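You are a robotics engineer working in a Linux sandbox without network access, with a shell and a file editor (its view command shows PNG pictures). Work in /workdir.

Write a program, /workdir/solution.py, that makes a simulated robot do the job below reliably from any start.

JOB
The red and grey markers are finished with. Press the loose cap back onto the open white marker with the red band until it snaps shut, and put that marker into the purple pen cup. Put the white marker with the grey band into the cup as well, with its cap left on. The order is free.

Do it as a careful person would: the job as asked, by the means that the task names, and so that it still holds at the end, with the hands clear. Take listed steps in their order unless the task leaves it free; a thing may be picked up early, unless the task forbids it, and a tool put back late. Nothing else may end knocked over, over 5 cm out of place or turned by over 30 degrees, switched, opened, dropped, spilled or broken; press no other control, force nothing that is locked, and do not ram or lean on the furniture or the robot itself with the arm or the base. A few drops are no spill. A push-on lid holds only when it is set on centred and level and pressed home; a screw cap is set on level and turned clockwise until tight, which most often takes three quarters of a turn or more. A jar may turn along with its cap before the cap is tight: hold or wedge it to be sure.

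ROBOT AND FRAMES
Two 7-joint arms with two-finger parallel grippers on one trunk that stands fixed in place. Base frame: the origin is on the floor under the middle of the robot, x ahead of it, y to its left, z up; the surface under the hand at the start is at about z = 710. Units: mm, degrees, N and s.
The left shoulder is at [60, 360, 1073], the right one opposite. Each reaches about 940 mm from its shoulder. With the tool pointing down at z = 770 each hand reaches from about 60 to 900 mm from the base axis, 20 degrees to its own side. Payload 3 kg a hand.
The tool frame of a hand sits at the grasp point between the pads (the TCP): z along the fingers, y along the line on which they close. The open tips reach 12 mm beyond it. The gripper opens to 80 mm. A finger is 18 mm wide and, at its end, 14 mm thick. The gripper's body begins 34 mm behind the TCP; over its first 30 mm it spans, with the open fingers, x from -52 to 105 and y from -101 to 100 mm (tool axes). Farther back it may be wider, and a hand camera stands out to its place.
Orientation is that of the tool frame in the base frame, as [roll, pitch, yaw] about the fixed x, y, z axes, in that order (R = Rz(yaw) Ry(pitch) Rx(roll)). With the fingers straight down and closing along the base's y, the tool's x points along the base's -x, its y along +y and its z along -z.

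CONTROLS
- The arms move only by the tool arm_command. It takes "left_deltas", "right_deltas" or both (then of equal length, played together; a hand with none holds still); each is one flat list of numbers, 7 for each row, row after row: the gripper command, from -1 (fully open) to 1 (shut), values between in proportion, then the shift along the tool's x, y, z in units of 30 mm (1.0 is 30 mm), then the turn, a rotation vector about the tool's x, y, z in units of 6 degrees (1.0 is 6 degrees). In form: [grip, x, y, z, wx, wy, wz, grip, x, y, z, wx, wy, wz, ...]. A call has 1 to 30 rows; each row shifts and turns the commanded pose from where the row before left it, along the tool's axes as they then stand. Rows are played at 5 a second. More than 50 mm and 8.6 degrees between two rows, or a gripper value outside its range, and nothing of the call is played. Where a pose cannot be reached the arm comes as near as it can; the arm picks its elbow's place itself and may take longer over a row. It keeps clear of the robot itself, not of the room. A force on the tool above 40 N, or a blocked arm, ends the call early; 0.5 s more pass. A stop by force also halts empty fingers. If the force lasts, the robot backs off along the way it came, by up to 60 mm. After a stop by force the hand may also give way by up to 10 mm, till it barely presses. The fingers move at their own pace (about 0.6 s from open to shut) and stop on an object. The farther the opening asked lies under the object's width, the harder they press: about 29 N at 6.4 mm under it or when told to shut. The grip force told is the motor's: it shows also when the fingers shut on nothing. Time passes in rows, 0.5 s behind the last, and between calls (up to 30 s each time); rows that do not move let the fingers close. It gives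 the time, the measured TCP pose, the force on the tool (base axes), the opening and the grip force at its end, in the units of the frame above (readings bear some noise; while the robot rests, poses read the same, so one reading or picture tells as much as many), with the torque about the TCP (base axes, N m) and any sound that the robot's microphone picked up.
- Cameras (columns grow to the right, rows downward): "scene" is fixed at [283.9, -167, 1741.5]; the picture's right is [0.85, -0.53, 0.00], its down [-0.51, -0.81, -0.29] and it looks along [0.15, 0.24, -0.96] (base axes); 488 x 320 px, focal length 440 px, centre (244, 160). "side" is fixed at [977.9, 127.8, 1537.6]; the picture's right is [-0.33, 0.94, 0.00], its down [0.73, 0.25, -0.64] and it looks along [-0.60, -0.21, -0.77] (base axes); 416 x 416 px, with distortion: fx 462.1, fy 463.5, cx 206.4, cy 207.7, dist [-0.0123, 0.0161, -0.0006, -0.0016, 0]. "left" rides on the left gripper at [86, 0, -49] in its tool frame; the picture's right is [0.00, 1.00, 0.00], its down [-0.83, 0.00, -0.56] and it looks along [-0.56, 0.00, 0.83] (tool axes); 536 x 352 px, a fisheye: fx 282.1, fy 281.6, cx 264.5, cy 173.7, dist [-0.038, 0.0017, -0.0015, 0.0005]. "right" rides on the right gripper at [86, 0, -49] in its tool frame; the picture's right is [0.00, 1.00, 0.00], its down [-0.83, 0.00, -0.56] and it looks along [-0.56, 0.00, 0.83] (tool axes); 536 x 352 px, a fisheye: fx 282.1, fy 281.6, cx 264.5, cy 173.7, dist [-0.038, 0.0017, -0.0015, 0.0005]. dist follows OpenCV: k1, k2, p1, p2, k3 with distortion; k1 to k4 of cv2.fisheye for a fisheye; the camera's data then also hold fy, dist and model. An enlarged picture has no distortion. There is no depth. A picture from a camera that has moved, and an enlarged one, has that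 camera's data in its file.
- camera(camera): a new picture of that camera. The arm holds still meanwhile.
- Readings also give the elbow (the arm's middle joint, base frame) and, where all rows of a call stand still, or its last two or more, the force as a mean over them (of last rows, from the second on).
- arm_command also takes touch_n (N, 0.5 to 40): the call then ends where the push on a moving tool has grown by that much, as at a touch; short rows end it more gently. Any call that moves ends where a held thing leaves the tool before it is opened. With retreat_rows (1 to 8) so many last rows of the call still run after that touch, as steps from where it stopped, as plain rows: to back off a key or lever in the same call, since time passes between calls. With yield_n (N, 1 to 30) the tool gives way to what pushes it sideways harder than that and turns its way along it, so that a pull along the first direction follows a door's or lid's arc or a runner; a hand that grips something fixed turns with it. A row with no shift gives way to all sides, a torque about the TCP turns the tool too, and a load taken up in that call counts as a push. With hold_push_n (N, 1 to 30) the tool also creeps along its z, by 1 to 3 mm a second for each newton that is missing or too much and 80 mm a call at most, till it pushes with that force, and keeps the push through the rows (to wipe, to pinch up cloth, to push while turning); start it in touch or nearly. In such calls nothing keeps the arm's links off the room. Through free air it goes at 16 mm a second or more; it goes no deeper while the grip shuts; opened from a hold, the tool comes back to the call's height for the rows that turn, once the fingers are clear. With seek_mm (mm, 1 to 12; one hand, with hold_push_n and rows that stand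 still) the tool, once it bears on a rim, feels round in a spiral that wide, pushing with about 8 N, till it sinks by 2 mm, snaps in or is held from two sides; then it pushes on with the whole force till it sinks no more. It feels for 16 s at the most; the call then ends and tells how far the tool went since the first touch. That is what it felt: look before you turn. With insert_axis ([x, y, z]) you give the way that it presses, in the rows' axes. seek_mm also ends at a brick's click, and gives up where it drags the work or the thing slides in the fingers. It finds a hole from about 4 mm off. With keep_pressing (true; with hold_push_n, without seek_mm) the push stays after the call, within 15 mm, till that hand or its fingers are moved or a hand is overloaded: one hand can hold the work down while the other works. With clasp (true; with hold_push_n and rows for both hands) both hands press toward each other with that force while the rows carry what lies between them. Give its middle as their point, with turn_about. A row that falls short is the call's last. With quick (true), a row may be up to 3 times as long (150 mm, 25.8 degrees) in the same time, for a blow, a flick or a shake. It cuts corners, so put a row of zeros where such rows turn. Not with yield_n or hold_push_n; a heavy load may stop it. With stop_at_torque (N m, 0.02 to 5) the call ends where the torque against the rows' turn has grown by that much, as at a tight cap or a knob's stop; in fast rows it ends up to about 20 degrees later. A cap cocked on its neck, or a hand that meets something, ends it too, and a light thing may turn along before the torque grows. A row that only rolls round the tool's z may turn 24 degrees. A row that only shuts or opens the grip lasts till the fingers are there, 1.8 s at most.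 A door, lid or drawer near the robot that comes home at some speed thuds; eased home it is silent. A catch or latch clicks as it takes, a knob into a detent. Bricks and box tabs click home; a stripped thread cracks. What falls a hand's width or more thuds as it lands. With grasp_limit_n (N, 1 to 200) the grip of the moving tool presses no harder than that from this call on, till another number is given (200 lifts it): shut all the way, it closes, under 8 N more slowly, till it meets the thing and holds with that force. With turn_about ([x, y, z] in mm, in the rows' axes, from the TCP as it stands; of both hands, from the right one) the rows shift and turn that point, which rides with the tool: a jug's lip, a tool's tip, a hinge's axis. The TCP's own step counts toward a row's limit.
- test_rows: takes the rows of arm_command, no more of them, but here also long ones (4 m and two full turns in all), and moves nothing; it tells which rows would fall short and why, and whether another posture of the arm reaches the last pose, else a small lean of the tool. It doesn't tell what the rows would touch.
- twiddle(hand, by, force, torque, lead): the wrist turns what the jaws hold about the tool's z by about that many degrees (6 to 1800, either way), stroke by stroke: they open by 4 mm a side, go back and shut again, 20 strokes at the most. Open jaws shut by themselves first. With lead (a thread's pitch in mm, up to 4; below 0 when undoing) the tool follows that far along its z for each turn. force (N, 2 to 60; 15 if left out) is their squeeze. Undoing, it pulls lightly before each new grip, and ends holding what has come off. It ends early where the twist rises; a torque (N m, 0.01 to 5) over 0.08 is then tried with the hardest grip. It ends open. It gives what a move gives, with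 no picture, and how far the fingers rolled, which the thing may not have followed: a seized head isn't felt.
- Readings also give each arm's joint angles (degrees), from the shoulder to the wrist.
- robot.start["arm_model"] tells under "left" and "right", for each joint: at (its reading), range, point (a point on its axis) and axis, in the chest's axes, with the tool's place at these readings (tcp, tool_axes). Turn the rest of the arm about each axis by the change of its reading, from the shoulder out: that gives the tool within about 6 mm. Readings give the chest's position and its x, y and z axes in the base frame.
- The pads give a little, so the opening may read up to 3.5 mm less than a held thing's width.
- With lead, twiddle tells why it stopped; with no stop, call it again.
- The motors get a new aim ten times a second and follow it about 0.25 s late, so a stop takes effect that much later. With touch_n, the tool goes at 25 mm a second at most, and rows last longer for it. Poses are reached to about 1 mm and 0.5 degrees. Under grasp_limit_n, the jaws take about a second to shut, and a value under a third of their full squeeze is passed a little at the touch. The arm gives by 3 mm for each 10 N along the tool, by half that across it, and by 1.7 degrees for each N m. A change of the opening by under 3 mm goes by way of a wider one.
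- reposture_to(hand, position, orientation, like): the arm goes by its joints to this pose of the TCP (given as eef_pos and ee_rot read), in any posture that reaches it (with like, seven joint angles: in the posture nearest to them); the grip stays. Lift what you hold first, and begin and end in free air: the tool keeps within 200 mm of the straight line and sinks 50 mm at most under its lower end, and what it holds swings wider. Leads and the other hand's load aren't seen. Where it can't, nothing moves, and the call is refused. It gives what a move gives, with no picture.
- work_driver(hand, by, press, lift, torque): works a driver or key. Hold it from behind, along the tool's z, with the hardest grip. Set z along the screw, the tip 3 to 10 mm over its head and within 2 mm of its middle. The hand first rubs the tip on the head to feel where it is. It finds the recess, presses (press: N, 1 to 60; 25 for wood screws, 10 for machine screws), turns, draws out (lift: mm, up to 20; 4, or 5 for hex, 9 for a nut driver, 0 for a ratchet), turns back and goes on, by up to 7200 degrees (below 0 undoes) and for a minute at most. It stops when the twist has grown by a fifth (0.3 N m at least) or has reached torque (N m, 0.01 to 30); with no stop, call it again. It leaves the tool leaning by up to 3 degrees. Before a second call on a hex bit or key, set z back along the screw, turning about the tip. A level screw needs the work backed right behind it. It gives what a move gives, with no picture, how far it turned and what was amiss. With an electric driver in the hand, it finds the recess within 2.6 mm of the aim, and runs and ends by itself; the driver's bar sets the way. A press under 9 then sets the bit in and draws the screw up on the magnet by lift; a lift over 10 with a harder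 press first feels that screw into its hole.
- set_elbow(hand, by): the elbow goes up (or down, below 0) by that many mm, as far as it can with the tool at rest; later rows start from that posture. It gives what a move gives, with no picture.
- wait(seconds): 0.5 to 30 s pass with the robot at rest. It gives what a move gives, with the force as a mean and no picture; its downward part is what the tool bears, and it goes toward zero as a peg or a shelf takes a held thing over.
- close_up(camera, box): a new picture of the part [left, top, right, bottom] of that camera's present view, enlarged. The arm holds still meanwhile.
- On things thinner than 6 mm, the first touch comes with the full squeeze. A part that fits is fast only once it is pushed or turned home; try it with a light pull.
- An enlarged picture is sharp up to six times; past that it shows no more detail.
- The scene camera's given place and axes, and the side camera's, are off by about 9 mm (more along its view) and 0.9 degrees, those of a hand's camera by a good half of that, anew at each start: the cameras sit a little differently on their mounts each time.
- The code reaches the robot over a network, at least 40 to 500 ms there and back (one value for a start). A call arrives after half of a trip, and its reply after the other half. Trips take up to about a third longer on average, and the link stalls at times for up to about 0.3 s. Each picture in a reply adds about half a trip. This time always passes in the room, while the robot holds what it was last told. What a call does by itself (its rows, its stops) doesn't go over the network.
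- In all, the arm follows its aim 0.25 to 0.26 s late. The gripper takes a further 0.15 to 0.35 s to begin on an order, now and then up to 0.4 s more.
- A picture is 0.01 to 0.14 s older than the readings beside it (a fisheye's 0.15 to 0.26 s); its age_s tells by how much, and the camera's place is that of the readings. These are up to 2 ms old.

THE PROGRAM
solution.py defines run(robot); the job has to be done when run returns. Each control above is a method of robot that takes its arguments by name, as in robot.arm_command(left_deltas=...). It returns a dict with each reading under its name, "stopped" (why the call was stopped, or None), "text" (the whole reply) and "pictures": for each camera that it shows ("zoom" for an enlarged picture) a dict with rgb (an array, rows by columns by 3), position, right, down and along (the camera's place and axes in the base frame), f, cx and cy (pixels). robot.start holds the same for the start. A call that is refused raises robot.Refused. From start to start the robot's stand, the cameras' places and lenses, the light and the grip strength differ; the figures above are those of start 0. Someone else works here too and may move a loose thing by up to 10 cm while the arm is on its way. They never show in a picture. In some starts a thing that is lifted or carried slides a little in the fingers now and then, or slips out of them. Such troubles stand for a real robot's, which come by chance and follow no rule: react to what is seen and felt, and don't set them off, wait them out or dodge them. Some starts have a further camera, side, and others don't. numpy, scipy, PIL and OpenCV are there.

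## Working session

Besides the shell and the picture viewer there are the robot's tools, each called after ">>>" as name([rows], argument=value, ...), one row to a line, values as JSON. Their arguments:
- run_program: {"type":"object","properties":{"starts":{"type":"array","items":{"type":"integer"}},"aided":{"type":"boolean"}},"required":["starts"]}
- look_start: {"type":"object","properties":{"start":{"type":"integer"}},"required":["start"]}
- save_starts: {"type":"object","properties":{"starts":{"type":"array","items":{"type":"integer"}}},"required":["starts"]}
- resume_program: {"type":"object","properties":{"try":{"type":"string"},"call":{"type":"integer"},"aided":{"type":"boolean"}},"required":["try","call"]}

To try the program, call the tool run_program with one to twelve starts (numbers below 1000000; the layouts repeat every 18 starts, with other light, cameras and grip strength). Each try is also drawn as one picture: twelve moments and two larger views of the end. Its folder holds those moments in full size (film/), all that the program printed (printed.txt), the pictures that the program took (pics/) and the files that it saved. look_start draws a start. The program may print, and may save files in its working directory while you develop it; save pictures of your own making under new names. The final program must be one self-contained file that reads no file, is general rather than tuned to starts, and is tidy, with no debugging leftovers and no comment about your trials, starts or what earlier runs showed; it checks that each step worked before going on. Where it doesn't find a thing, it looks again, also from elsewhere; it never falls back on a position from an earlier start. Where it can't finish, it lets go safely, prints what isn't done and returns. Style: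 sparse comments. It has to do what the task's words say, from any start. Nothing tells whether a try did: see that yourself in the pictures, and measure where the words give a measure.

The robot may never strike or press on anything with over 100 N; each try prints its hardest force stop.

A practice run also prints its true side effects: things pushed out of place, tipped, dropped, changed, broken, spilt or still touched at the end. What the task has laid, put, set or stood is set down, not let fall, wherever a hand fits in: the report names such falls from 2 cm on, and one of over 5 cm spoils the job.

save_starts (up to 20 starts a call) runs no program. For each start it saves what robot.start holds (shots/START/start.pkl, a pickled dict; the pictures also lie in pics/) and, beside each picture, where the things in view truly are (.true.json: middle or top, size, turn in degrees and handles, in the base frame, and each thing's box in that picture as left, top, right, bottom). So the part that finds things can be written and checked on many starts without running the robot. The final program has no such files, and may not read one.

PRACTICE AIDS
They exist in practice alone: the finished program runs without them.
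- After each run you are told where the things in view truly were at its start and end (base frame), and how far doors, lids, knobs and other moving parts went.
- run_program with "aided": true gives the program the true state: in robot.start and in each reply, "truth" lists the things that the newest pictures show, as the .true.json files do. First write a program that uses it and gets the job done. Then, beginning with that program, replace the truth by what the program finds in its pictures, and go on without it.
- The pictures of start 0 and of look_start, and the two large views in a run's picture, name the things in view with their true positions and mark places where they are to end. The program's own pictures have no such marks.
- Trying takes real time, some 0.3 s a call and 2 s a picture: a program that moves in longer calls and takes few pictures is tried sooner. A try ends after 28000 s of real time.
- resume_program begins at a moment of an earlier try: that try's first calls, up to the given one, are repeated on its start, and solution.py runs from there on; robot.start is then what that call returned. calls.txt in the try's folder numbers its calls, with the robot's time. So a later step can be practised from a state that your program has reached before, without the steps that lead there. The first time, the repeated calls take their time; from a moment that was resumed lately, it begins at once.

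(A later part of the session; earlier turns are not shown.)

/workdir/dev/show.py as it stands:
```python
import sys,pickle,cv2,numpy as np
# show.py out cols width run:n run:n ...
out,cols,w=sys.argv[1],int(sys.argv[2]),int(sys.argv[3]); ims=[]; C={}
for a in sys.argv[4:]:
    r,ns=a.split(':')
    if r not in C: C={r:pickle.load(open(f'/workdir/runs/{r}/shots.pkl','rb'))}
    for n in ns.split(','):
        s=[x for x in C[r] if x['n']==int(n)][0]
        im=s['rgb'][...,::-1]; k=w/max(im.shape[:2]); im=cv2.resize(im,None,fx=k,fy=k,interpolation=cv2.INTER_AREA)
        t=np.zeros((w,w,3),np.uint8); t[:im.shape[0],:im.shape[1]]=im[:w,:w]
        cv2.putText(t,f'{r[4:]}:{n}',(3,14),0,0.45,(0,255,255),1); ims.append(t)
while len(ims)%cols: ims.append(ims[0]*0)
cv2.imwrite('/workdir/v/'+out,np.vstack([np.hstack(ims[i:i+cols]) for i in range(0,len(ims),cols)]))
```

>>> run_program(starts=[19,15,14,20], aided=true)

```text
start 19: the program ran to its end; ended at 334 s after 181 calls; force stops 0; side effects: none; picture: runs/016_start19/film.png
truly, at the start (base frame, mm): red marker middle [681.0, -131.0, 716.0], turned -127.0 degrees; pen cup middle [432.0, 111.0, 759.0], turned -90.0 degrees; grey marker middle [330.0, -34.0, 716.0], turned -92.0 degrees; lilac marker cap middle [465.0, 131.0, 820.0], turned -154.0 degrees; mint green marker cap middle [451.0, 123.0, 823.0], turned -139.0 degrees; pine green marker cap middle [463.0, 90.0, 826.0], turned 106.0 degrees; salmon marker cap middle [451.0, 80.0, 829.0], turned 79.0 degrees; light blue marker cap middle [397.0, 117.0, 831.0], turned 27.0 degrees; yellow marker cap middle [438.0, 72.0, 825.0], turned 84.0 degrees; turquoise marker cap middle [423.0, 74.0, 825.0], turned 101.0 degrees;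 pine green marker middle [456.0, 109.0, 775.0], turned 106.0 degrees; orchid pink marker cap middle [403.0, 87.0, 819.0], turned 62.0 degrees; salmon marker middle [455.0, 94.0, 777.0], turned 79.0 degrees; lilac marker middle [443.0, 118.0, 772.0], turned -154.0 degrees; yellow marker middle [442.0, 93.0, 775.0], turned 84.0 degrees; mint green marker middle [435.0, 107.0, 774.0], turned -139.0 degrees
truly, at the end (base frame, mm): red marker middle [658.0, 4.0, 715.0], turned 142.0 degrees; pen cup middle [429.0, 109.0, 759.0], turned -91.0 degrees; grey marker middle [330.0, -34.0, 716.0], turned -92.0 degrees; orchid pink marker cap middle [418.0, 145.0, 832.0], turned 47.0 degrees; striped drawing middle [402.0, -227.0, 711.0]; lilac marker cap middle [456.0, 137.0, 817.0], turned -136.0 degrees; light blue marker cap middle [402.0, 128.0, 832.0], turned 51.0 degrees; mint green marker cap middle [459.0, 125.0, 818.0], turned -100.0 degrees; turquoise marker cap middle [394.0, 119.0, 832.0], turned 111.0 degrees; orchid pink marker middle [423.0, 139.0, 778.0], turned 47.0 degrees
truly, parts that move: table drawer slides from 0 (shut) to 300 (open) mm: 0 at the start, 0 to 0 on the way, 0 at the end

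start 15: the program ran to its end; ended at 421 s after 259 calls; force stops 0; side effects: none; picture: runs/016_start15/film.png
truly, at the start (base frame, mm): red marker middle [681.0, -131.0, 716.0], turned -127.0 degrees; pen cup middle [432.0, 111.0, 759.0], turned -90.0 degrees; grey marker middle [330.0, -34.0, 716.0], turned -92.0 degrees; lilac marker cap middle [465.0, 131.0, 820.0], turned -154.0 degrees; mint green marker cap middle [451.0, 123.0, 823.0], turned -139.0 degrees; pine green marker cap middle [463.0, 91.0, 826.0], turned 106.0 degrees; light blue marker cap middle [396.0, 117.0, 831.0], turned 27.0 degrees; salmon marker cap middle [451.0, 80.0, 829.0], turned 79.0 degrees; yellow marker cap middle [438.0, 72.0, 825.0], turned 84.0 degrees; turquoise marker cap middle [423.0, 74.0, 825.0], turned 101.0 degrees; orchid pink marker cap middle [403.0, 87.0, 819.0], turned 62.0 degrees; pine green marker middle [456.0, 109.0, 775.0], turned 106.0 degrees; salmon marker middle [455.0, 94.0, 777.0], turned 79.0 degrees; lilac marker middle [443.0, 118.0, 772.0], turned -154.0 degrees; light blue marker middle [407.0, 123.0, 777.0], turned 27.0 degrees; mint green marker middle [435.0, 107.0, 774.0], turned -139.0 degrees
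truly, at the end (base frame, mm): red marker middle [621.0, -61.0, 716.0], turned -180.0 degrees; pen cup middle [432.0, 111.0, 759.0], turned -90.0 degrees; grey marker middle [325.0, -38.0, 715.0], turned 1.0 degrees; striped drawing middle [405.0, -226.0, 712.0]; lilac marker cap middle [465.0, 131.0, 820.0], turned -154.0 degrees; mint green marker cap middle [451.0, 123.0, 823.0], turned -139.0 degrees; light blue marker cap middle [396.0, 117.0, 831.0], turned 27.0 degrees
truly, parts that move: table drawer slides from 0 (shut) to 300 (open) mm: 0 at the start, 0 to 0 on the way, 0 at the end

start 14: the program ran to its end; ended at 317 s after 155 calls; force stops 0; side effects: none; picture: runs/016_start14/film.png
truly, at the start (base frame, mm): red marker middle [681.0, -181.0, 716.0], turned -127.0 degrees; pen cup middle [432.0, 61.0, 759.0], turned -90.0 degrees; grey marker middle [330.0, -84.0, 716.0], turned -92.0 degrees; lilac marker cap middle [465.0, 81.0, 820.0], turned -154.0 degrees; mint green marker cap middle [451.0, 73.0, 823.0], turned -139.0 degrees; pine green marker cap middle [463.0, 41.0, 826.0], turned 106.0 degrees; salmon marker cap middle [451.0, 30.0, 829.0], turned 79.0 degrees; yellow marker cap middle [438.0, 22.0, 825.0], turned 84.0 degrees; light blue marker cap middle [396.0, 67.0, 831.0], turned 27.0 degrees; striped drawing middle [402.0, -276.0, 711.0]; turquoise marker cap middle [423.0, 24.0, 825.0], turned 101.0 degrees; pine green marker middle [456.0, 59.0, 775.0], turned 106.0 degrees; salmon marker middle [455.0, 44.0, 777.0], turned 79.0 degrees; lilac marker middle [443.0, 68.0, 772.0], turned -154.0 degrees; orchid pink marker cap middle [403.0, 37.0, 819.0], turned 62.0 degrees; yellow marker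 middle [442.0, 43.0, 775.0], turned 84.0 degrees
truly, at the end (base frame, mm): red marker middle [441.0, 89.0, 778.0], turned -115.0 degrees; pen cup middle [432.0, 61.0, 759.0], turned -90.0 degrees; grey marker middle [330.0, -84.0, 716.0], turned -92.0 degrees; striped drawing middle [402.0, -276.0, 711.0]

start 20: the program ran to its end; ended at 133 s after 69 calls; force stops 0; side effects: marker red is still touched; marker red/cap is still touched; picture: runs/016_start20/film.png
truly, at the start (base frame, mm): red marker middle [681.0, -181.0, 716.0], turned -127.0 degrees; pen cup middle [432.0, 61.0, 759.0], turned -90.0 degrees; grey marker middle [330.0, -84.0, 716.0], turned -92.0 degrees; lilac marker cap middle [465.0, 81.0, 820.0], turned -154.0 degrees; mint green marker cap middle [451.0, 73.0, 823.0], turned -139.0 degrees; pine green marker cap middle [463.0, 41.0, 826.0], turned 106.0 degrees; light blue marker cap middle [396.0, 67.0, 831.0], turned 27.0 degrees; salmon marker cap middle [451.0, 30.0, 829.0], turned 79.0 degrees; yellow marker cap middle [438.0, 22.0, 825.0], turned 84.0 degrees; turquoise marker cap middle [423.0, 24.0, 825.0], turned 101.0 degrees; orchid pink marker cap middle [403.0, 37.0, 819.0], turned 62.0 degrees; pine green marker middle [456.0, 59.0, 775.0], turned 106.0 degrees; lilac marker middle [443.0, 68.0, 772.0], turned -154.0 degrees; salmon marker middle [455.0, 44.0, 777.0], turned 79.0 degrees; light blue marker middle [407.0, 73.0, 777.0], turned 27.0 degrees; mint green marker middle [435.0, 57.0, 774.0], turned -139.0 degrees
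truly, at the end (base frame, mm): red marker middle [681.0, -348.0, 773.0], turned 97.0 degrees; pen cup middle [432.0, 61.0, 759.0], turned -90.0 degrees; grey marker middle [330.0, -84.0, 716.0], turned -92.0 degrees; red marker cap middle [627.0, -70.0, 822.0], turned -95.0 degrees; emerald green marker cap middle [517.0, -103.0, 716.0], turned 103.0 degrees; emerald green marker middle [505.0, -49.0, 716.0], turned 101.0 degrees; rose pink marker cap middle [503.0, -111.0, 716.0], turned 101.0 degrees; rose pink marker middle [492.0, -57.0, 716.0], turned 103.0 degrees; peach marker cap middle [486.0, -92.0, 716.0], turned 103.0 degrees; cornflower blue marker cap middle [474.0, -97.0, 716.0], turned 31.0 degrees; peach marker middle [475.0, -39.0, 716.0], turned 101.0 degrees; pine green marker cap middle [463.0, 41.0, 826.0], turned 106.0 degrees; salmon marker cap middle [451.0, 30.0, 829.0], turned 79.0 degrees; mauve marker cap middle [463.0, -104.0, 716.0], turned 148.0 degrees; cornflower blue marker middle [462.0, -44.0, 716.0], turned 23.0 degrees; yellow marker cap middle [438.0, 22.0, 825.0], turned 84.0 degrees
truly, parts that move: table drawer slides from 0 (shut) to 300 (open) mm: 0 at the start, 0 to 0 on the way, 0 at the end
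EXC the left hand did not get to its place
```

```bash
cd /workdir; f(){ sed -e 's/ F\[[^]]*\]//' -e 's/<_run_module_as_main//' runs/$1/log.txt | awk '/DROPPED/{p=1} p' | cut -c1-${2:-200}; }; f 016_start19 | grep -v "close_up<survey\|look_at<survey" | head -150
```

```text
DROPPED 
68 152s travel<look_at<locate<fetch l [640,-17,923] w79.7 j[-1,71,66,56,-41,100,49] heard: thud
69 152s picture<locate<fetch<cap_marker l [640,-17,923] w79.7
    find_rods 1.42 [597.0,-253.0] | 0.94 [745.0,-335.0] | 0.88 [401.0,-205.0] | 0.88 [757.0,-324.0] 
70 152s close_up<locate<fetch<cap_marker l [640,-17,923] w79.7
    find_rods 1.54 [597.0,-254.0] | 1.01 [604.0,-249.0] | 0.94 [584.0,-243.0] | 0.82 [597.0,-221.0] 
71 152s close_up<locate<fetch<cap_marker l [640,-17,923] w79.7
    find_rods 0.99 [493.0,-277.0] | 0.93 [400.0,-225.0] | 0.89 [507.0,-155.0] | 0.85 [403.0,-155.0] 
72 152s close_up<locate<fetch<cap_marker l [640,-17,923] w79.7
    find_rods 1.54 [597.0,-254.0] | 1.02 [604.0,-249.0] | 0.95 [584.0,-243.0] | 0.86 [507.0,-192.0] 
73 158s travel<park<make_way<lay_down l [475,520,1001] w79.7 j[-116,64,106,138,-61,81,24]
74 163s park<make_way<lay_down<fetch l [480,520,1000] w79.7
75 167s travel<lay_down<fetch<cap_marker r [621,-59,764] w11.3 j[30,42,-2,106,2,32,27]
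76 169s move<lay_down<fetch<cap_marker r [619,-60,730] w11.3 j[30,46,-2,104,2,30,27]
77 172s move<lay_down<fetch<cap_marker r [621,-59,723] w11.3 j[29,48,-1,103,2,30,26] stopped in row 9 (right hand): the force on the tool changed by as much as was asked; the commanded pose now lies o
78 173s grip<release<lay_down<fetch r [620,-60,723] w32.3 j[29,48,-1,103,2,30,26]
79 175s move<lay_down<fetch<cap_marker r [621,-60,782] w32.3 j[30,40,-2,106,2,34,27]
80 179s travel<pick<fetch<cap_marker r [597,-253,812] w32.3 j[-3,26,13,127,-12,28,-65]
81 179s close_up<pick<fetch<cap_marker r [597,-253,812] w32.3
    refine cap 1.00 [598.0,-255.0,716.0] [0.06,1.0,0.0] err[1.6,-3.8,-1.2] moved[0.7,-0.8,0.0] 1.8d 
82 182s move<pick<fetch<cap_marker r [598,-256,759] w32.3 j[-2,34,11,125,-16,23,-65]
83 182s close_up<pick<fetch<cap_marker r [598,-256,759] w32.3
    refine cap 0.94 [597.0,-253.0,716.0] [0.07,1.0,0.0] err[1.5,-2.1,-1.2] moved[-0.1,1.7,0.0] 0.8d 
84 184s move<pick<fetch<cap_marker r [597,-253,737] w32.3 j[0,37,10,124,-16,21,-63]
85 186s move<pick<fetch<cap_marker r [597,-254,724] w32.3 j[1,39,8,123,-17,19,-63]
86 187s move<pick<fetch<cap_marker r [598,-254,724] w32.3 j[1,39,8,123,-17,19,-62]
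87 189s grip<pick<fetch<cap_marker r [598,-254,724] w11.2 j[0,39,9,123,-17,20,-63]
88 191s move<pick<fetch<cap_marker r [597,-253,773] w11.2 j[-2,32,12,126,-15,24,-64]
89 193s travel<make_way<look_at<locate r [597,-340,780] w11.2 j[-10,30,11,128,-15,23,-73]
90 198s travel<look_at<locate<fetch l [580,-58,1002] w79.7 j[28,35,11,78,4,82,37]
91 198s picture<locate<fetch<cap_marker l [580,-58,1002] w79.7
    find_rods 1.46 [620.0,-60.0] | 0.97 [611.0,-404.0] | 0.87 [685.0,-65.0] | 0.87 [684.0,-50.0] 
92 198s close_up<locate<fetch<cap_marker l [580,-58,1002] w79.7
    find_rods 1.84 [619.0,-59.0] | 0.90 [620.0,-50.0] | 0.89 [620.0,-69.0] | 0.81 [633.0,-31.0] 
93 198s close_up<locate<fetch<cap_marker l [580,-58,1002] w79.7
    find_rods 0.99 [686.0,-65.0] | 0.92 [685.0,-50.0] | 0.74 [668.0,-88.0] | 0.73 [640.0,-91.0] 
94 198s close_up<locate<fetch<cap_marker l [580,-58,1002] w79.7
    find_rods 0.98 [685.0,-65.0] | 0.92 [684.0,-50.0] | 0.79 [634.0,-31.0] | 0.64 [680.0,-77.0] 
95 201s grip<pick<fetch<cap_marker l [580,-58,1002] w32.0 j[27,34,11,78,4,82,37]
96 204s travel<pick<fetch<cap_marker l [618,-60,811] w32.0 j[31,46,6,90,-6,45,40]
97 204s picture<pick<fetch<cap_marker l [618,-60,811] w32.0
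    refine open 1.67 [619.0,-60.0,716.0] [1.0,0.01,0.0] err[-1.2,0.0,-0.2] moved[-0.6,-0.8,0.0] 0.4d 
98 207s move<pick<fetch<cap_marker l [621,-61,760] w32.0 j[32,52,6,87,-7,41,41]
99 207s picture<pick<fetch<cap_marker l [621,-61,760] w32.0
    refine open 1.61 [619.0,-60.0,716.0] [1.0,0.01,0.0] err[-0.8,0.4,-0.2] moved[0.4,0.4,0.0] 0.0d 
100 209s move<pick<fetch<cap_marker l [619,-60,736] w32.0 j[32,55,5,87,-7,39,41]
101 210s move<settle<pick<fetch l [619,-60,736] w32.0 j[32,55,5,86,-7,40,41]
102 212s move<pick<fetch<cap_marker l [620,-60,726] w32.0 j[32,56,5,85,-7,39,41]
103 214s move<pick<fetch<cap_marker l [618,-59,722] w32.0 j[32,56,5,86,-7,39,41]
104 215s grip<pick<fetch<cap_marker l [619,-59,722] w11.3 j[33,56,5,86,-7,38,41]
105 217s move<pick<fetch<cap_marker l [619,-59,772] w11.3 j[32,50,6,89,-7,42,41]
106 224s travel<line_up<cap_marker<dev l [616,-53,910] w11.3 j[-35,96,71,118,-33,-17,-62]
107 225s travel<line_up<cap_marker<dev l [618,-53,918] w11.3 j[-33,92,68,115,-49,-19,-44] the left wrist leant on something, up to 37 N hardest press of base, trunk or arm so far: 36 N stopped in row 
  SETBACK the left hand did not get to its place
108 226s travel<line_up<cap_marker<dev l [618,-54,924] w11.3 j[-34,94,68,115,-51,-19,-44] the left wrist leant on something, up to 43 N hardest press of base, trunk or arm so far: 38 N stopped in row 
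  SETBACK the left hand did not get to its place
109 228s travel<line_up<cap_marker<dev l [622,-53,933] w11.3 j[-34,96,70,114,-54,-18,-45] the left wrist leant on something, up to 43 N hardest press of base, trunk or arm so far: 38 N stopped in row 
  SETBACK the left hand did not get to its place
110 229s travel<line_up<cap_marker<dev l [622,-53,937] w11.3 j[-35,98,71,113,-57,-18,-45] the left wrist leant on something, up to 31 N hardest press of base, trunk or arm so far: 38 N stopped in row 
  SETBACK the left hand did not get to its place
111 230s travel<line_up<cap_marker<dev l [623,-52,941] w11.3 j[-33,98,69,108,-77,-19,-26] the left wrist leant on something, up to 27 N hardest press of base, trunk or arm so far: 38 N stopped in row 
  SETBACK the left hand did not get to its place
112 231s travel<line_up<cap_marker<dev l [623,-49,948] w11.3 j[-33,97,68,106,-81,-20,-21] the left wrist leant on something, up to 29 N hardest press of base, trunk or arm so far: 38 N stopped in row 
  SETBACK the left hand did not get to its place
113 232s travel<line_up<cap_marker<dev l [621,-49,950] w11.3 j[-32,96,68,106,-81,-22,-20] the left forearm leant on something, up to 32 N hardest press of base, trunk or arm so far: 38 N stopped in ro
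  SETBACK the left hand did not get to its place
114 234s travel<line_up<cap_marker<dev l [619,-51,952] w11.3 j[-32,94,67,106,-83,-23,-16] the left forearm leant on something, up to 34 N hardest press of base, trunk or arm so far: 38 N stopped in ro
  SETBACK the left hand did not get to its place
115 235s travel<line_up<cap_marker<dev l [618,-52,953] w11.3 j[-31,93,66,105,-82,-24,-16] the left forearm leant on something, up to 39 N hardest press of base, trunk or arm so far: 38 N stopped in ro
  SETBACK the left hand did not get to its place
116 236s travel<line_up<cap_marker<dev l [619,-52,952] w11.3 j[-30,92,66,105,-82,-25,-16] the left forearm leant on something, up to 41 N hardest press of base, trunk or arm so far: 38 N stopped in ro
  SETBACK the left hand did not get to its place
117 237s travel<line_up<cap_marker<dev l [620,-52,952] w11.3 j[-30,92,65,105,-81,-25,-17] the left forearm leant on something, up to 44 N hardest press of base, trunk or arm so far: 38 N stopped in ro
  SETBACK the left hand did not get to its place
118 239s travel<line_up<cap_marker<dev l [620,-53,954] w11.3 j[-30,92,66,104,-84,-24,-14] the left forearm leant on something, up to 63 N hardest press of base, trunk or arm so far: 38 N stopped in ro
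  SETBACK the left hand did not get to its place
119 240s travel<line_up<cap_marker<dev l [620,-53,953] w11.3 j[-30,92,66,104,-84,-24,-15] the left forearm leant on something, up to 42 N hardest press of base, trunk or arm so far: 38 N stopped in ro
  SETBACK the left hand did not get to its place
120 241s travel<line_up<cap_marker<dev l [620,-53,952] w11.3 j[-30,92,66,104,-83,-25,-15] the left forearm leant on something, up to 35 N hardest press of base, trunk or arm so far: 38 N stopped in ro
  SETBACK the left hand did not get to its place
121 242s travel<line_up<cap_marker<dev l [620,-52,953] w11.3 j[-30,92,66,105,-83,-25,-15] the left forearm leant on something, up to 29 N hardest press of base, trunk or arm so far: 38 N stopped in ro
  SETBACK the left hand did not get to its place
122 244s travel<line_up<cap_marker<dev l [621,-52,951] w11.3 j[-30,92,65,105,-81,-25,-17] the left forearm leant on something, up to 46 N hardest press of base, trunk or arm so far: 38 N stopped in ro
  SETBACK the left hand did not get to its place
END the left hand did not get to its place
123 250s travel<look_at<find_cup<survey_cup l [472,112,941] w79.8 j[-40,45,74,115,-22,83,49] the left forearm leant on something, up to 10 N heard: thud hardest press of base, trunk or arm so far: 38 
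  SETBACK the open red marker slipped out
124 252s travel<look_at<find_cup<survey_cup l [475,110,941] w79.8 j[-39,45,74,114,-22,82,49] hardest press of base, trunk or arm so far: 38 N
125 252s close_up<find_cup<survey_cup<dev l [475,110,941] w79.8
    fit_cup [429.2,109.8,710.0] 0.43 
    fit_cup [429.0,109.8,710.0] 0.56 
140 268s travel<look_at<locate<fetch l [601,0,1001] w79.8 j[-3,60,60,60,-24,106,48] hardest press of base, trunk or arm so far: 38 N
141 268s picture<locate<fetch<stow l [601,0,1001] w79.8
    find_rods 0.76 [599.0,-410.0] | 0.75 [624.0,-404.0] | 0.70 [586.0,-406.0] | 0.61 [575.0,-360.0] 
142 268s close_up<locate<fetch<stow l [601,0,1001] w79.8
    find_rods 0.87 [600.0,-410.0] | 0.83 [624.0,-405.0] | 0.79 [581.0,-405.0] | 0.77 [575.0,-362.0] 
143 268s close_up<locate<fetch<stow l [601,0,1001] w79.8
    find_rods 0.83 [597.0,-409.0] | 0.81 [622.0,-406.0] | 0.79 [581.0,-406.0] | 0.78 [575.0,-363.0] 
144 268s close_up<locate<fetch<stow l [601,0,1001] w79.8
    find_rods 0.87 [600.0,-410.0] | 0.81 [622.0,-407.0] | 0.78 [581.0,-405.0] | 0.77 [575.0,-363.0] 
145 272s travel<make_way<look_at<locate r [596,-450,780] w11.2 j[-22,30,11,127,-14,24,-85] hardest press of base, trunk or arm so far: 38 N
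146 274s travel<look_at<locate<fetch l [572,-169,994] w79.8 j[15,58,56,60,-36,86,60] hardest press of base, trunk or arm so far: 38 N
147 274s picture<locate<fetch<stow l [572,-169,994] w79.8
    find_rods 0.80 [620.0,-516.0] | 0.76 [647.0,-500.0] | 0.72 [680.0,3.0] | 0.71 [636.0,-44.0] 
148 274s close_up<locate<fetch<stow l [572,-169,994] w79.8
    find_rods 0.80 [604.0,-516.0] | 0.79 [622.0,-515.0] | 0.78 [647.0,-503.0] | 0.69 [618.0,-451.0] 
149 274s close_up<locate<fetch<stow l [572,-169,994] w79.8
    find_rods 0.66 [683.0,2.0] | 0.58 [688.0,-24.0] | 0.51 [637.0,15.0] | 0.50 [646.0,19.0] 
150 274s close_up<locate<fetch<stow l [572,-169,994] w79.8
    find_rods 0.54 [679.0,-37.0] | 0.54 [669.0,-44.0] | 0.54 [624.0,-2.0] | 0.40 [644.0,5.0] 
151 280s travel<look_at<locate<fetch l [653,168,1006] w79.8 j[-24,50,61,77,-28,98,36] hardest press of base, trunk or arm so far: 38 N
152 280s picture<locate<fetch<stow l [653,168,1006] w79.8
    find_rods 0.83 [625.0,-73.0] | 0.78 [620.0,-140.0] | 0.66 [609.0,-77.0] | 0.63 [632.0,-139.0] 
153 280s close_up<locate<fetch<stow l [653,168,1006] w79.8
    find_rods 0.63 [593.0,-125.0] | 0.61 [590.0,-107.0] | 0.60 [657.0,-106.0] | 0.57 [653.0,-95.0] 
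154 280s close_up<locate<fetch<stow l [653,168,1006] w79.8
    find_rods 0.69 [590.0,-113.0] | 0.62 [593.0,-125.0] | 0.59 [657.0,-110.0] | 0.56 [654.0,-121.0] 
155 280s close_up<locate<fetch<stow l [653,168,1006] w79.8
    find_rods 0.63 [594.0,-125.0] | 0.61 [590.0,-107.0] | 0.57 [652.0,-94.0] | 0.55 [638.0,-78.0] 
156 285s travel<look_at<locate<fetch l [460,-121,998] w79.8 j[0,53,64,81,-17,91,63] hardest press of base, trunk or arm so far: 38 N
157 285s picture<locate<fetch<stow l [460,-121,998] w79.8
    find_rods 0.77 [637.0,-519.0] | 0.73 [678.0,-62.0] | 0.73 [643.0,-49.0] | 0.71 [623.0,-454.0] 
158 285s close_up<locate<fetch<stow l [460,-121,998] w79.8
    find_rods 0.83 [678.0,-61.0] | 0.73 [643.0,-47.0] | 0.72 [646.0,-7.0] | 0.67 [636.0,-24.0] 
159 285s close_up<locate<fetch<stow l [460,-121,998] w79.8
    find_rods 0.84 [678.0,-61.0] | 0.72 [649.0,-6.0] | 0.69 [642.0,-49.0] | 0.69 [637.0,-23.0] 
160 285s close_up<locate<fetch<stow l [460,-121,998] w79.8
    find_rods 0.88 [622.0,-452.0] | 0.87 [639.0,-517.0] | 0.80 [661.0,-497.0] | 0.69 [620.0,-520.0] 
161 290s travel<look_at<locate<fetch l [460,122,999] w79.8 j[-47,38,81,116,-16,87,47] hardest press of base, trunk or arm so far: 38 N
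162 290s picture<locate<fetch<stow l [460,122,999] w79.8
    find_rods 1.15 [646.0,-72.0] | 0.61 [692.0,-119.0] | 0.54 [639.0,-83.0] | 0.52 [443.0,-144.0] 
163 290s close_up<locate<fetch<stow l [460,122,999] w79.8
    find_rods 1.07 [645.0,-70.0] | 0.63 [694.0,-119.0] | 0.57 [684.0,-64.0] | 0.37 [659.0,-127.0] 
164 290s close_up<locate<fetch<stow l [460,122,999] w79.8
    find_rods 1.06 [645.0,-71.0] | 0.62 [694.0,-119.0] | 0.55 [703.0,-80.0] | 0.39 [659.0,-127.0] 
165 290s close_up<locate<fetch<stow l [460,122,999] w79.8
    find_rods 1.05 [645.0,-70.0] | 0.64 [694.0,-118.0] | 0.54 [703.0,-81.0] | 0.54 [686.0,-64.0] 
166 295s travel<make_way<look_at<locate r [596,-680,779] w11.2 j[-41,39,10,109,-12,32,-108] hardest press of base, trunk or arm so far: 38 N
167 299s travel<look_at<locate<fetch l [327,-360,1002] w79.8 j[45,54,48,62,-48,78,90] left hand out of reach, approached as far as the arm can: row 16 (row 16: the arm would meet the other arm; short 
168 299s picture<locate<fetch<stow l [327,-360,1002] w79.8
    find_rods 0.80 [700.0,-749.0] | 0.65 [688.0,-755.0] | 0.62 [783.0,41.0] | 0.58 [674.0,-759.0] 
169 299s close_up<locate<fetch<stow l [327,-360,1002] w79.8
    find_rods 0.86 [687.0,-755.0] | 0.78 [664.0,-694.0] | 0.74 [677.0,-761.0] | 0.70 [697.0,-746.0] 
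170 299s close_up<locate<fetch<stow l [327,-360,1002] w79.8
    find_rods 0.37 [819.0,83.0] | 0.32 [858.0,112.0] | 0.32 [792.0,127.0] | 0.28 [840.0,88.0] 
171 299s close_up<locate<fetch<stow l [327,-360,1002] w79.8
    find_rods 0.87 [687.0,-755.0] | 0.76 [678.0,-763.0] | 0.75 [670.0,-696.0] | 0.71 [695.0,-750.0] 
172 307s travel<look_at<locate<fetch l [545,400,1001] w79.8 j[-66,40,75,106,-29,100,21] hardest press of base, trunk or arm so far: 38 N
173 307s picture<locate<fetch<stow l [545,400,1001] w79.8
    find_rods 0.34 [684.0,-180.0] | 0.34 [617.0,-168.0] | 0.33 [680.0,-191.0] | 0.31 [514.0,-128.0] 
```

View /workdir/runs/016_start19/film.png

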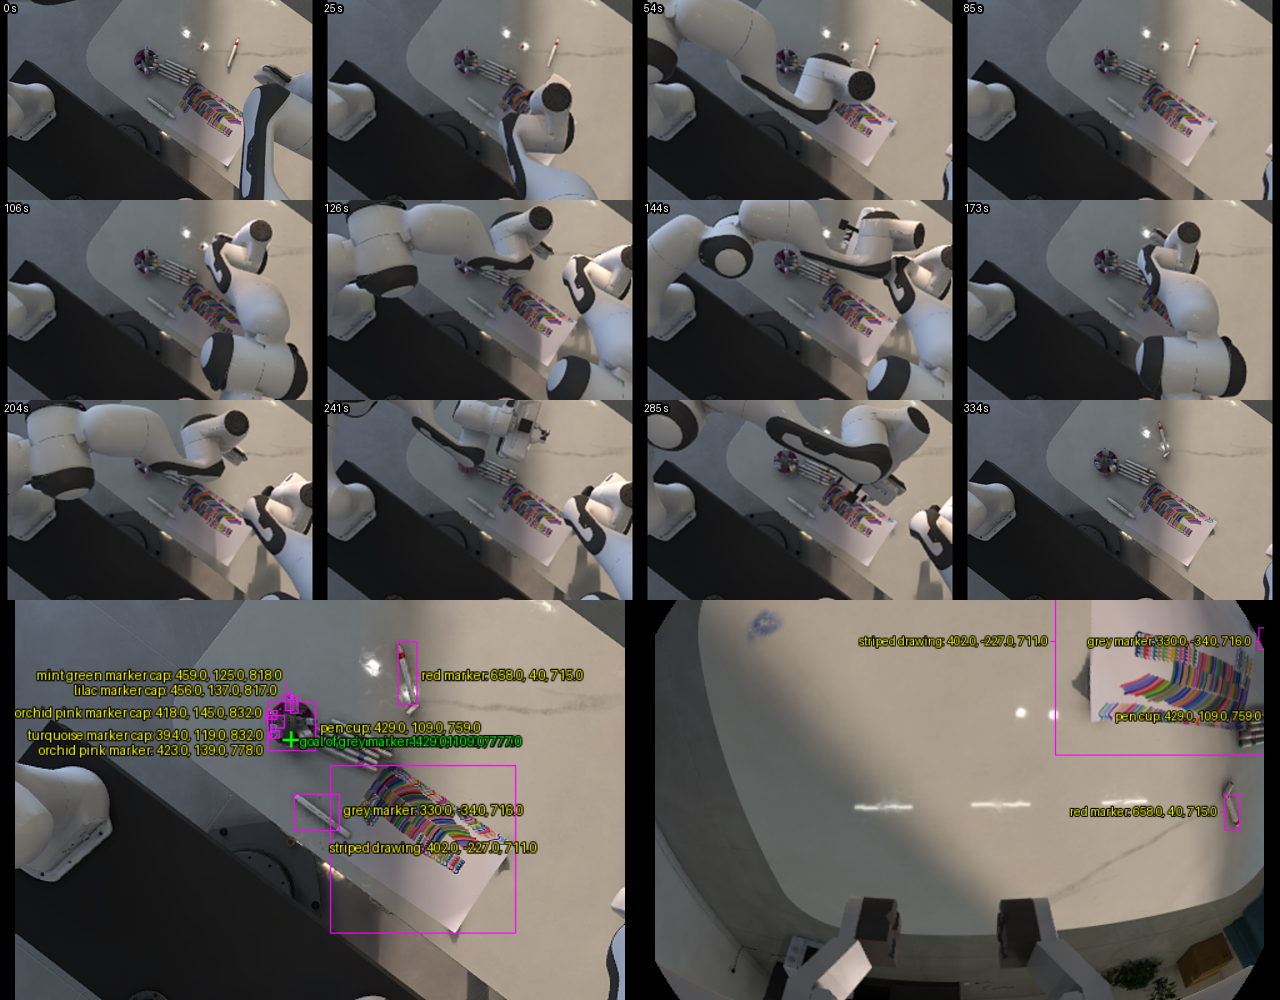

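```bash
cd /workdir; f(){ sed -e 's/ F\[[^]]*\]//' -e 's/<_run_module_as_main//' -e 's/stopped in row \([0-9]*\) ([a-z]* hand): the force on the tool changed.*/TOUCH \1/' -e 's/hardest press of base.*//' runs/$1/log.txt | awk '/DROPPED/{p=1} p' | cut -c1-${2:-200}; }; f 016_start14 | grep -v "close_up<\|look_at<survey\|settle\|move<pick\|picture<" | head -60; echo; f 016_start15 | grep -v "close_up<\|look_at<survey\|settle\|move<pick\|picture<\|find_rods" | head -90; tail -12 runs/016_start20/log.txt | grep -v "^  File\|^    " | cut -c1-330
```

```text
DROPPED thud
66 146s travel<look_at<locate<fetch l [610,-72,924] w79.6 j[18,48,26,70,-8,79,41]
    find_rods 1.20 [776.0,18.0] | 1.03 [502.0,-89.0] | 0.95 [493.0,-107.0] | 0.92 [497.0,-77.0] 
    find_rods 1.52 [776.0,18.0] | 1.04 [767.0,18.0] | 0.94 [779.0,12.0] | 0.89 [751.0,-0.0] 
    find_rods 1.19 [501.0,-89.0] | 1.04 [491.0,-108.0] | 1.00 [496.0,-77.0] | 1.00 [502.0,-107.0] 
    find_rods 1.19 [501.0,-89.0] | 1.15 [505.0,-108.0] | 1.04 [491.0,-108.0] | 0.97 [496.0,-78.0] 
71 150s grip<pick<fetch<cap_marker l [610,-72,924] w32.6 j[18,48,26,70,-8,79,41]
72 156s travel<pick<fetch<cap_marker l [772,14,908] w32.6 j[16,55,25,66,-56,64,-81]
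73 158s travel<pick<fetch<cap_marker l [773,14,816] w32.6 j[18,64,22,62,-58,60,-78]
    refine cap 1.02 [778.0,18.0,716.0] [-0.58,-0.82,0.0] err[0.9,2.5,1.0] moved[1.6,0.9,0.0] 0.0d 
    refine cap 1.01 [778.0,18.0,716.0] [-0.57,-0.82,0.0] err[0.6,2.4,1.0] moved[-0.3,-0.0,0.0] 0.5d 
83 171s grip<pick<fetch<cap_marker l [773,14,726] w12.0 j[21,76,18,53,-59,56,-76]
85 175s travel<make_way<line_up<cap_marker l [774,80,779] w12.0 j[12,61,20,72,-62,52,-75]
86 182s travel<line_up<cap_marker<dev r [617,-206,899] w11.7 j[-77,94,74,133,19,15,-124]
87 189s travel<line_up<cap_marker<dev l [654,-121,1041] w11.9 j[-4,37,48,102,-19,14,-42]
88 191s travel<line_up<cap_marker<dev l [616,-189,1040] w11.9 j[-5,49,57,103,-12,-4,-36]
89 193s move<line_up<cap_marker<dev l [616,-191,1000] w11.9 j[-3,53,54,103,-12,-7,-37]
    refine open 1.85 [621.0,-196.0,897.0] [-0.01,-0.04,1.0] err[0.6,3.5,-0.7] moved[1.1,3.0,-2.3] 2.7d 
91 196s move<press_cap<cap_marker<dev l [616,-191,986] w11.9 j[0,52,51,102,-12,-8,-37]
    mouth_error [-1.9,-0.9,-0.1] 
94 200s move<press_cap<cap_marker<dev l [616,-189,966] w11.9 j[1,53,50,102,-13,-9,-38]
95 203s move<press_cap<cap_marker<dev l [616,-189,957] w11.9 j[1,55,50,102,-13,-10,-38] heard: snap TOUCH 13
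96 205s move<press_cap<cap_marker<dev l [616,-189,958] w11.9 j[1,54,50,102,-13,-9,-38]
97 207s grip<release<cap_marker<dev l [616,-189,958] w39.7 j[1,54,50,102,-13,-9,-38]
98 210s move<back_off<cap_marker<dev l [592,-125,1002] w39.7 j[-14,46,59,117,-15,-10,-36]
END None
99 216s travel<look_at<find_cup<survey_cup l [474,59,940] w80.1 j[-14,29,48,110,-1,78,37]
    fit_cup [432.0,60.8,710.0] 0.49 
    fit_cup [431.8,60.8,710.0] 0.57 
116 233s grip<hand_over<stow<dev l [474,9,921] w31.8 j[-8,36,48,105,-4,77,42]
117 238s travel<park<make_way<line_up l [481,521,1000] w31.8 j[-45,-12,24,142,7,49,-26]
118 239s park<make_way<line_up<hand_over l [480,520,1000] w31.8
119 244s travel<line_up<hand_over<stow r [619,-205,807] w11.7 j[-45,50,52,123,10,25,-103]
120 249s travel<line_up<hand_over<stow l [620,-99,900] w31.8 j[10,40,30,101,48,26,-10]
121 251s move<line_up<hand_over<stow l [617,-124,873] w31.8 j[12,45,30,98,47,24,-11]
    refine red 1.37 [619.0,-202.0,801.0] [0.0,0.74,0.67] err[0.2,-0.7,-1.8] moved[-0.0,-2.1,1.9] 2.9d 
123 254s move<hand_over<stow<dev l [620,-156,844] w31.8 j[14,52,32,91,48,21,-13]
125 257s grip<hand_over<stow<dev l [620,-154,843] w12.6 j[14,52,32,92,48,21,-14]
126 259s grip<release<let_go<hand_over r [619,-205,808] w39.8 j[-45,50,52,123,10,25,-103]
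127 261s move<back_off<let_go<hand_over r [619,-251,860] w39.8 j[-54,43,57,124,13,33,-105]
    refine red 1.11 [620.0,-200.0,802.0] [-0.0,0.74,0.67] err[0.8,1.0,-1.0] moved[0.6,1.5,1.4] 0.0d 
    best_channel [6.0,21.0] [12.3,26.3] 
129 269s travel<park<insert<stow r [482,-520,1001] w39.8 j[-92,-30,68,140,34,57,-46]
130 272s park<insert<stow<dev r [480,-520,1000] w39.8
131 277s travel<insert<stow<dev l [456,99,995] w12.5 j[12,-6,20,137,9,50,0]
    fit_cup [431.4,61.5,710.0] 0.42 
135 286s move<insert<stow<dev l [448,90,874] w12.5 j[13,9,20,142,4,31,5]
136 290s move<insert<stow<dev l [447,90,847] w12.5 j[14,13,20,142,1,27,7] TOUCH 12
137 291s grip<release<insert<stow l [446,89,847] w22.3 j[14,13,20,142,1,27,6]
138 294s move<back_off<insert<stow l [450,93,907] w22.3 j[12,4,21,141,6,36,3]
139 297s travel<look_at<find_cup<survey_cup l [474,60,941] w79.9 j[13,21,18,110,11,80,27]
    fit_cup [431.8,60.2,710.0] 0.43 
    fit_cup [431.8,60.8,710.0] 0.52 
    stands_in_cup red 0.73 [438.0,90.0,776.0] [0.1,0.08,0.99] err[-2.8,0.6,-1.5] 2.2s
END None
155 317s travel<park<finish<dev l [480,519,1002] w79.9 j[-12,-12,-9,142,-2,50,-19]

DROPPED thud
67 149s travel<look_at<locate<fetch l [616,-22,926] w79.9 j[28,41,6,78,6,76,31]
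72 154s travel<make_way<pick<fetch r [680,-432,779] w11.3 j[-3,39,-4,109,4,32,-27]
73 155s grip<pick<fetch<cap_marker l [616,-22,926] w31.5 j[28,41,6,78,6,76,30]
74 159s travel<pick<fetch<cap_marker l [507,-153,812] w31.5 j[40,43,10,96,-10,42,9]
    refine cap 1.02 [504.0,-155.0,716.0] [-0.67,0.74,0.0] err[-49.7,-150.2,0.9] moved[-3.8,-1.5,0.0] 2.6d 
    refine cap 0.98 [503.0,-153.0,716.0] [-0.7,0.71,0.0] err[-50.9,-148.0,0.9] moved[-1.2,2.2,0.0] 2.4d 
81 169s grip<pick<fetch<cap_marker l [504,-153,723] w1.8 j[42,54,8,92,-11,36,10]
  SETBACK the fingers missed the loose cap
82 170s grip<disengage<dev l [504,-153,723] w22.5 j[42,54,8,92,-11,36,10]
83 172s move<back_off<disengage<dev l [504,-153,782] w22.7 j[41,46,9,95,-10,40,10]
84 177s travel<look_at<locate<fetch l [520,-152,926] w79.7 j[37,47,10,69,11,83,41]
89 180s grip<pick<fetch<cap_marker l [520,-152,926] w31.6 j[37,47,10,69,11,83,41]
90 183s travel<pick<fetch<cap_marker l [424,-154,824] w31.6 j[57,33,-1,113,-19,29,72]
    refine cap 0.25 [424.0,-153.0,725.0] [0.0,0.0,1.0] err[-129.9,-147.9,9.7] moved[1.3,-0.8,0.0] 0.0d 
  SETBACK the loose cap is no longer where it was
92 186s move<back_off<disengage<dev l [412,-153,881] w31.6 j[57,25,0,116,-18,34,71]
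93 189s travel<look_at<locate<fetch l [463,-153,921] w79.9 j[36,43,12,77,16,84,42]
98 193s grip<pick<fetch<cap_marker l [463,-152,921] w32.2 j[36,43,12,77,16,84,42]
99 196s travel<pick<fetch<cap_marker l [498,-179,821] w32.2 j[48,44,3,92,-3,45,53]
    refine cap 0.33 [493.0,-182.0,725.0] [0.0,0.0,1.0] err[-61.4,-176.7,9.7] moved[-3.0,-3.2,0.0] 0.0d 
  SETBACK the loose cap is no longer where it was
101 199s move<back_off<disengage<dev l [497,-178,881] w32.2 j[48,38,4,92,-3,50,53]
102 201s travel<look_at<locate<fetch l [507,-178,926] w79.6 j[39,49,10,65,11,84,44]
107 204s grip<pick<fetch<cap_marker l [507,-178,926] w31.6 j[39,50,10,64,10,85,44]
108 207s travel<pick<fetch<cap_marker l [497,-181,822] w31.6 j[49,44,2,92,-2,44,52]
    refine cap 0.32 [493.0,-182.0,725.0] [0.0,0.0,1.0] err[-61.1,-177.1,9.7] moved[-3.9,-1.7,0.0] 0.0d 
  SETBACK the loose cap is no longer where it was
110 210s move<back_off<disengage<dev l [498,-179,882] w31.6 j[49,38,2,92,-1,50,52]
111 212s travel<look_at<locate<fetch l [510,-182,927] w80.0 j[40,51,9,61,12,86,44]
116 216s grip<pick<fetch<cap_marker l [510,-182,926] w32.3 j[40,51,9,61,12,86,44]
117 218s travel<pick<fetch<cap_marker l [415,-157,821] w32.3 j[52,34,4,110,-4,36,58]
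    refine cap 0.23 [411.0,-153.0,725.0] [0.0,0.0,1.0] moved[-3.9,3.8,0.0] 0.0d 
  SETBACK the loose cap is no longer where it was
119 221s move<back_off<disengage<dev l [413,-158,880] w32.3 j[52,28,4,110,-3,42,58]
120 224s travel<look_at<locate<fetch l [458,-157,922] w79.9 j[38,43,11,77,16,84,42]
125 227s grip<pick<fetch<cap_marker l [458,-157,922] w32.1 j[37,43,11,77,17,84,42]
126 230s travel<pick<fetch<cap_marker l [492,-177,821] w32.1 j[49,43,2,93,-2,44,53]
    refine cap 0.29 [489.0,-182.0,725.0] [0.0,0.0,1.0] err[-65.0,-176.7,9.7] moved[-3.9,-4.5,0.0] 0.0d 
  SETBACK the loose cap is no longer where it was
128 233s move<back_off<disengage<dev l [493,-177,881] w32.1 j[49,37,3,93,-2,50,52]
129 236s travel<look_at<locate<fetch l [506,-177,926] w80.0 j[39,49,9,65,12,85,44]
134 239s grip<pick<fetch<cap_marker l [506,-177,926] w31.7 j[39,49,9,65,12,84,44]
135 242s travel<pick<fetch<cap_marker l [413,-156,821] w31.7 j[53,34,2,110,-2,36,57]
    refine cap 0.42 [408.0,-155.0,725.0] [0.0,0.0,1.0] moved[-6.6,1.9,0.0] 0.0d 
  SETBACK the loose cap is no longer where it was
137 245s move<back_off<disengage<dev l [414,-156,882] w31.7 j[53,27,3,110,-2,43,57]
138 247s travel<look_at<locate<fetch l [456,-156,920] w80.0 j[38,43,10,78,18,84,41]
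143 251s grip<pick<fetch<cap_marker l [456,-156,920] w32.1 j[38,43,10,78,18,84,41]
144 254s travel<pick<fetch<cap_marker l [493,-178,823] w32.1 j[50,43,1,93,-1,44,52]
    refine cap 0.29 [489.0,-182.0,725.0] [0.0,0.0,1.0] err[-64.6,-176.9,9.7] moved[-4.5,-4.1,0.0] 0.0d 
  SETBACK the loose cap is no longer where it was
146 256s move<back_off<disengage<dev l [495,-178,883] w32.1 j[50,37,2,93,-1,50,52]
147 259s travel<look_at<locate<fetch l [505,-179,925] w79.8 j[40,49,8,65,12,84,44]
152 262s grip<pick<fetch<cap_marker l [506,-178,925] w31.8 j[40,49,8,65,12,85,44]
153 265s travel<pick<fetch<cap_marker l [413,-158,822] w31.8 j[54,34,2,110,-1,36,56]
    refine cap 0.38 [407.0,-155.0,725.0] [0.0,0.0,1.0] moved[-6.2,2.4,0.0] 0.0d 
  SETBACK the loose cap is no longer where it was
155 268s move<back_off<disengage<dev l [413,-158,882] w31.8 j[54,27,2,110,-1,42,56]
156 270s travel<look_at<locate<fetch l [456,-157,922] w79.8 j[39,43,9,77,18,85,41]
161 274s grip<pick<fetch<cap_marker l [456,-157,922] w31.9 j[39,43,9,77,18,85,41]
162 277s travel<pick<fetch<cap_marker l [493,-178,822] w31.9 j[50,43,1,93,0,44,52]
    refine cap 0.28 [489.0,-182.0,725.0] [0.0,0.0,1.0] err[-65.1,-176.7,9.7] moved[-4.5,-4.1,0.0] 0.0d 
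  SETBACK the loose cap is no longer where it was
164 280s move<back_off<disengage<dev l [494,-178,883] w31.9 j[50,37,1,93,0,50,52]
165 282s travel<look_at<locate<fetch l [506,-176,924] w80.2 j[40,49,8,66,13,85,43]
170 286s grip<pick<fetch<cap_marker l [506,-176,923] w32.4 j[40,49,8,66,13,85,43]
171 288s travel<pick<fetch<cap_marker l [415,-158,824] w32.4 j[55,34,1,110,0,36,56]
    refine cap 0.41 [408.0,-155.0,725.0] [0.0,0.0,1.0] moved[-6.6,1.9,0.0] 0.0d 
  SETBACK the loose cap is no longer where it was
173 291s move<back_off<disengage<dev l [414,-159,882] w32.4 j[54,28,1,110,0,43,56]
174 294s travel<look_at<locate<fetch l [457,-156,921] w79.9 j[40,43,8,78,19,85,41]
179 297s grip<pick<fetch<cap_marker l [457,-156,921] w32.6 j[40,43,8,78,19,84,41]
180 300s travel<pick<fetch<cap_marker l [495,-180,822] w32.6 j[51,44,0,92,0,45,51]
    refine cap 0.31 [490.0,-182.0,725.0] [0.0,0.0,1.0] err[-64.4,-176.8,9.7] moved[-4.1,-4.1,0.0] 0.0d 
  SETBACK the loose cap is no longer where it was
182 303s move<back_off<disengage<dev l [494,-178,882] w32.6 j[51,37,0,93,0,50,51]
183 305s travel<look_at<locate<fetch l [506,-179,926] w79.5 j[41,49,7,66,13,84,43]
188 309s grip<pick<fetch<cap_marker l [506,-178,926] w32.2 j[41,49,7,66,13,84,43]
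189 311s travel<pick<fetch<cap_marker l [415,-158,823] w32.2 j[55,34,0,109,0,37,56]
    refine cap 0.36 [407.0,-155.0,725.0] [0.0,0.0,1.0] moved[-6.4,1.9,0.0] 0.0d 
  SETBACK the loose cap is no longer where it was
191 314s move<back_off<disengage<dev l [414,-156,882] w32.2 j[55,27,0,110,0,42,56]
192 317s travel<look_at<locate<fetch l [456,-158,922] w79.5 j[40,43,7,77,19,85,41]
197 321s grip<pick<fetch<cap_marker l [457,-157,922] w32.2 j[40,43,7,77,19,85,41]
198 324s travel<pick<fetch<cap_marker l [493,-176,822] w32.2 j[52,43,-1,93,1,44,51]
    refine cap 0.23 [490.0,-182.0,725.0] [0.0,0.0,1.0] err[-63.6,-176.5,9.7] moved[-3.2,-3.4,0.0] 0.0d 
  SETBACK the loose cap is no longer where it was
200 327s move<back_off<disengage<dev l [493,-178,882] w32.2 j[52,37,0,93,0,50,51]
201 329s travel<look_at<locate<fetch l [507,-178,926] w80.0 j[41,49,6,65,14,85,43]
  SETBACK the left hand did not get to its place
Traceback (most recent call last):
<run_path>.Setback: the left hand did not get to its place
```

```bash
cd /workdir; sed -n '/DROPPED/,+12p' runs/016_start15/log.txt | cut -c1-200; tail -30 runs/016_start20/log.txt | grep -v "^  File\|^    " | cut -c1-330; python dev/show.py a.png 3 420 016_start15:68,69,70 016_start14:67,68,69
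```

```text
DROPPED thud
67 149s travel<look_at<locate<fetch l [616,-22,926] w79.9 F[-0.4,0.2,0.2] j[28,41,6,78,6,76,31]
68 149s picture<locate<fetch<cap_marker l [616,-22,926] w79.9
    find_rods 0.82 [788.0,-331.0] | 0.78 [457.0,-140.0] | 0.63 [779.0,-332.0] | 0.60 [507.0,-192.0] 
69 149s close_up<locate<fetch<cap_marker l [616,-22,926] w79.9
    find_rods 0.83 [508.0,-154.0] | 0.75 [497.0,-129.0] | 0.74 [508.0,-190.0] | 0.68 [501.0,-132.0] 
70 149s close_up<locate<fetch<cap_marker l [616,-22,926] w79.9
    find_rods 0.91 [508.0,-154.0] | 0.85 [497.0,-159.0] | 0.82 [508.0,-190.0] | 0.68 [498.0,-193.0] 
71 149s close_up<locate<fetch<cap_marker l [616,-22,926] w79.9
    find_rods 0.87 [508.0,-154.0] | 0.86 [497.0,-159.0] | 0.79 [508.0,-190.0] | 0.74 [497.0,-192.0] 
72 154s travel<make_way<pick<fetch r [680,-432,779] w11.3 F[-0.4,0.1,-0.8] j[-3,39,-4,109,4,32,-27]
73 155s grip<pick<fetch<cap_marker l [616,-22,926] w31.5 F[-0.2,0.0,0.7] j[28,41,6,78,6,76,30]
74 159s travel<pick<fetch<cap_marker l [507,-153,812] w31.5 F[-0.1,0.1,0.0] j[40,43,10,96,-10,42,9]
55 112s travel<make_way<pick<fetch r [679,-349,780] w11.6 F[-0.7,-0.3,0.4] j[-13,39,14,110,-17,33,-5]
56 114s grip<pick<fetch<dev l [602,0,926] w31.6 F[0.0,1.6,0.5] j[28,48,1,67,15,96,26]
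57 117s travel<pick<fetch<dev l [619,-69,820] w31.6 F[1.1,0.0,-0.1] j[40,46,-3,88,3,46,36]
58 117s close_up<pick<fetch<dev l [619,-69,820] w31.6
59 119s move<pick<fetch<dev l [617,-71,768] w31.6 F[-0.4,0.0,-0.8] j[40,51,-3,87,3,42,36]
60 119s close_up<pick<fetch<dev l [617,-71,768] w31.6
61 120s move<pick<fetch<dev l [616,-69,746] w31.6 F[0.5,0.5,0.4] j[40,54,-2,86,3,40,36]
62 122s move<settle<pick<fetch l [615,-71,746] w31.6 F[-0.2,0.2,0.2] j[40,54,-2,86,3,40,36]
63 123s move<settle<pick<fetch l [615,-70,748] w31.6 F[0.5,0.5,0.3] j[40,54,-3,86,3,40,36]
64 124s move<settle<pick<fetch l [616,-71,746] w31.6 F[-0.3,-0.6,-0.2] j[40,54,-3,86,3,40,36]
65 126s move<pick<fetch<dev l [616,-70,738] w31.6 F[0.0,-0.2,-0.2] j[40,55,-3,86,3,40,36]
66 127s move<pick<fetch<dev l [615,-70,732] w31.6 F[0.5,0.4,0.1] j[40,56,-3,85,3,39,36]
67 128s grip<pick<fetch<dev l [615,-70,732] w11.4 F[0.2,-0.3,0.8] j[40,56,-3,85,3,39,36]
68 130s move<pick<fetch<dev l [615,-72,781] w11.4 F[-0.7,-0.2,-0.4] j[40,50,-2,87,3,43,36]
69 133s travel<dev l [626,-70,831] w11.4 F[-0.2,-0.7,-0.4] j[32,77,5,27,9,102,29]
  SETBACK the left hand did not get to its place
Traceback (most recent call last):
<run_path>.Setback: the left hand did not get to its place
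```

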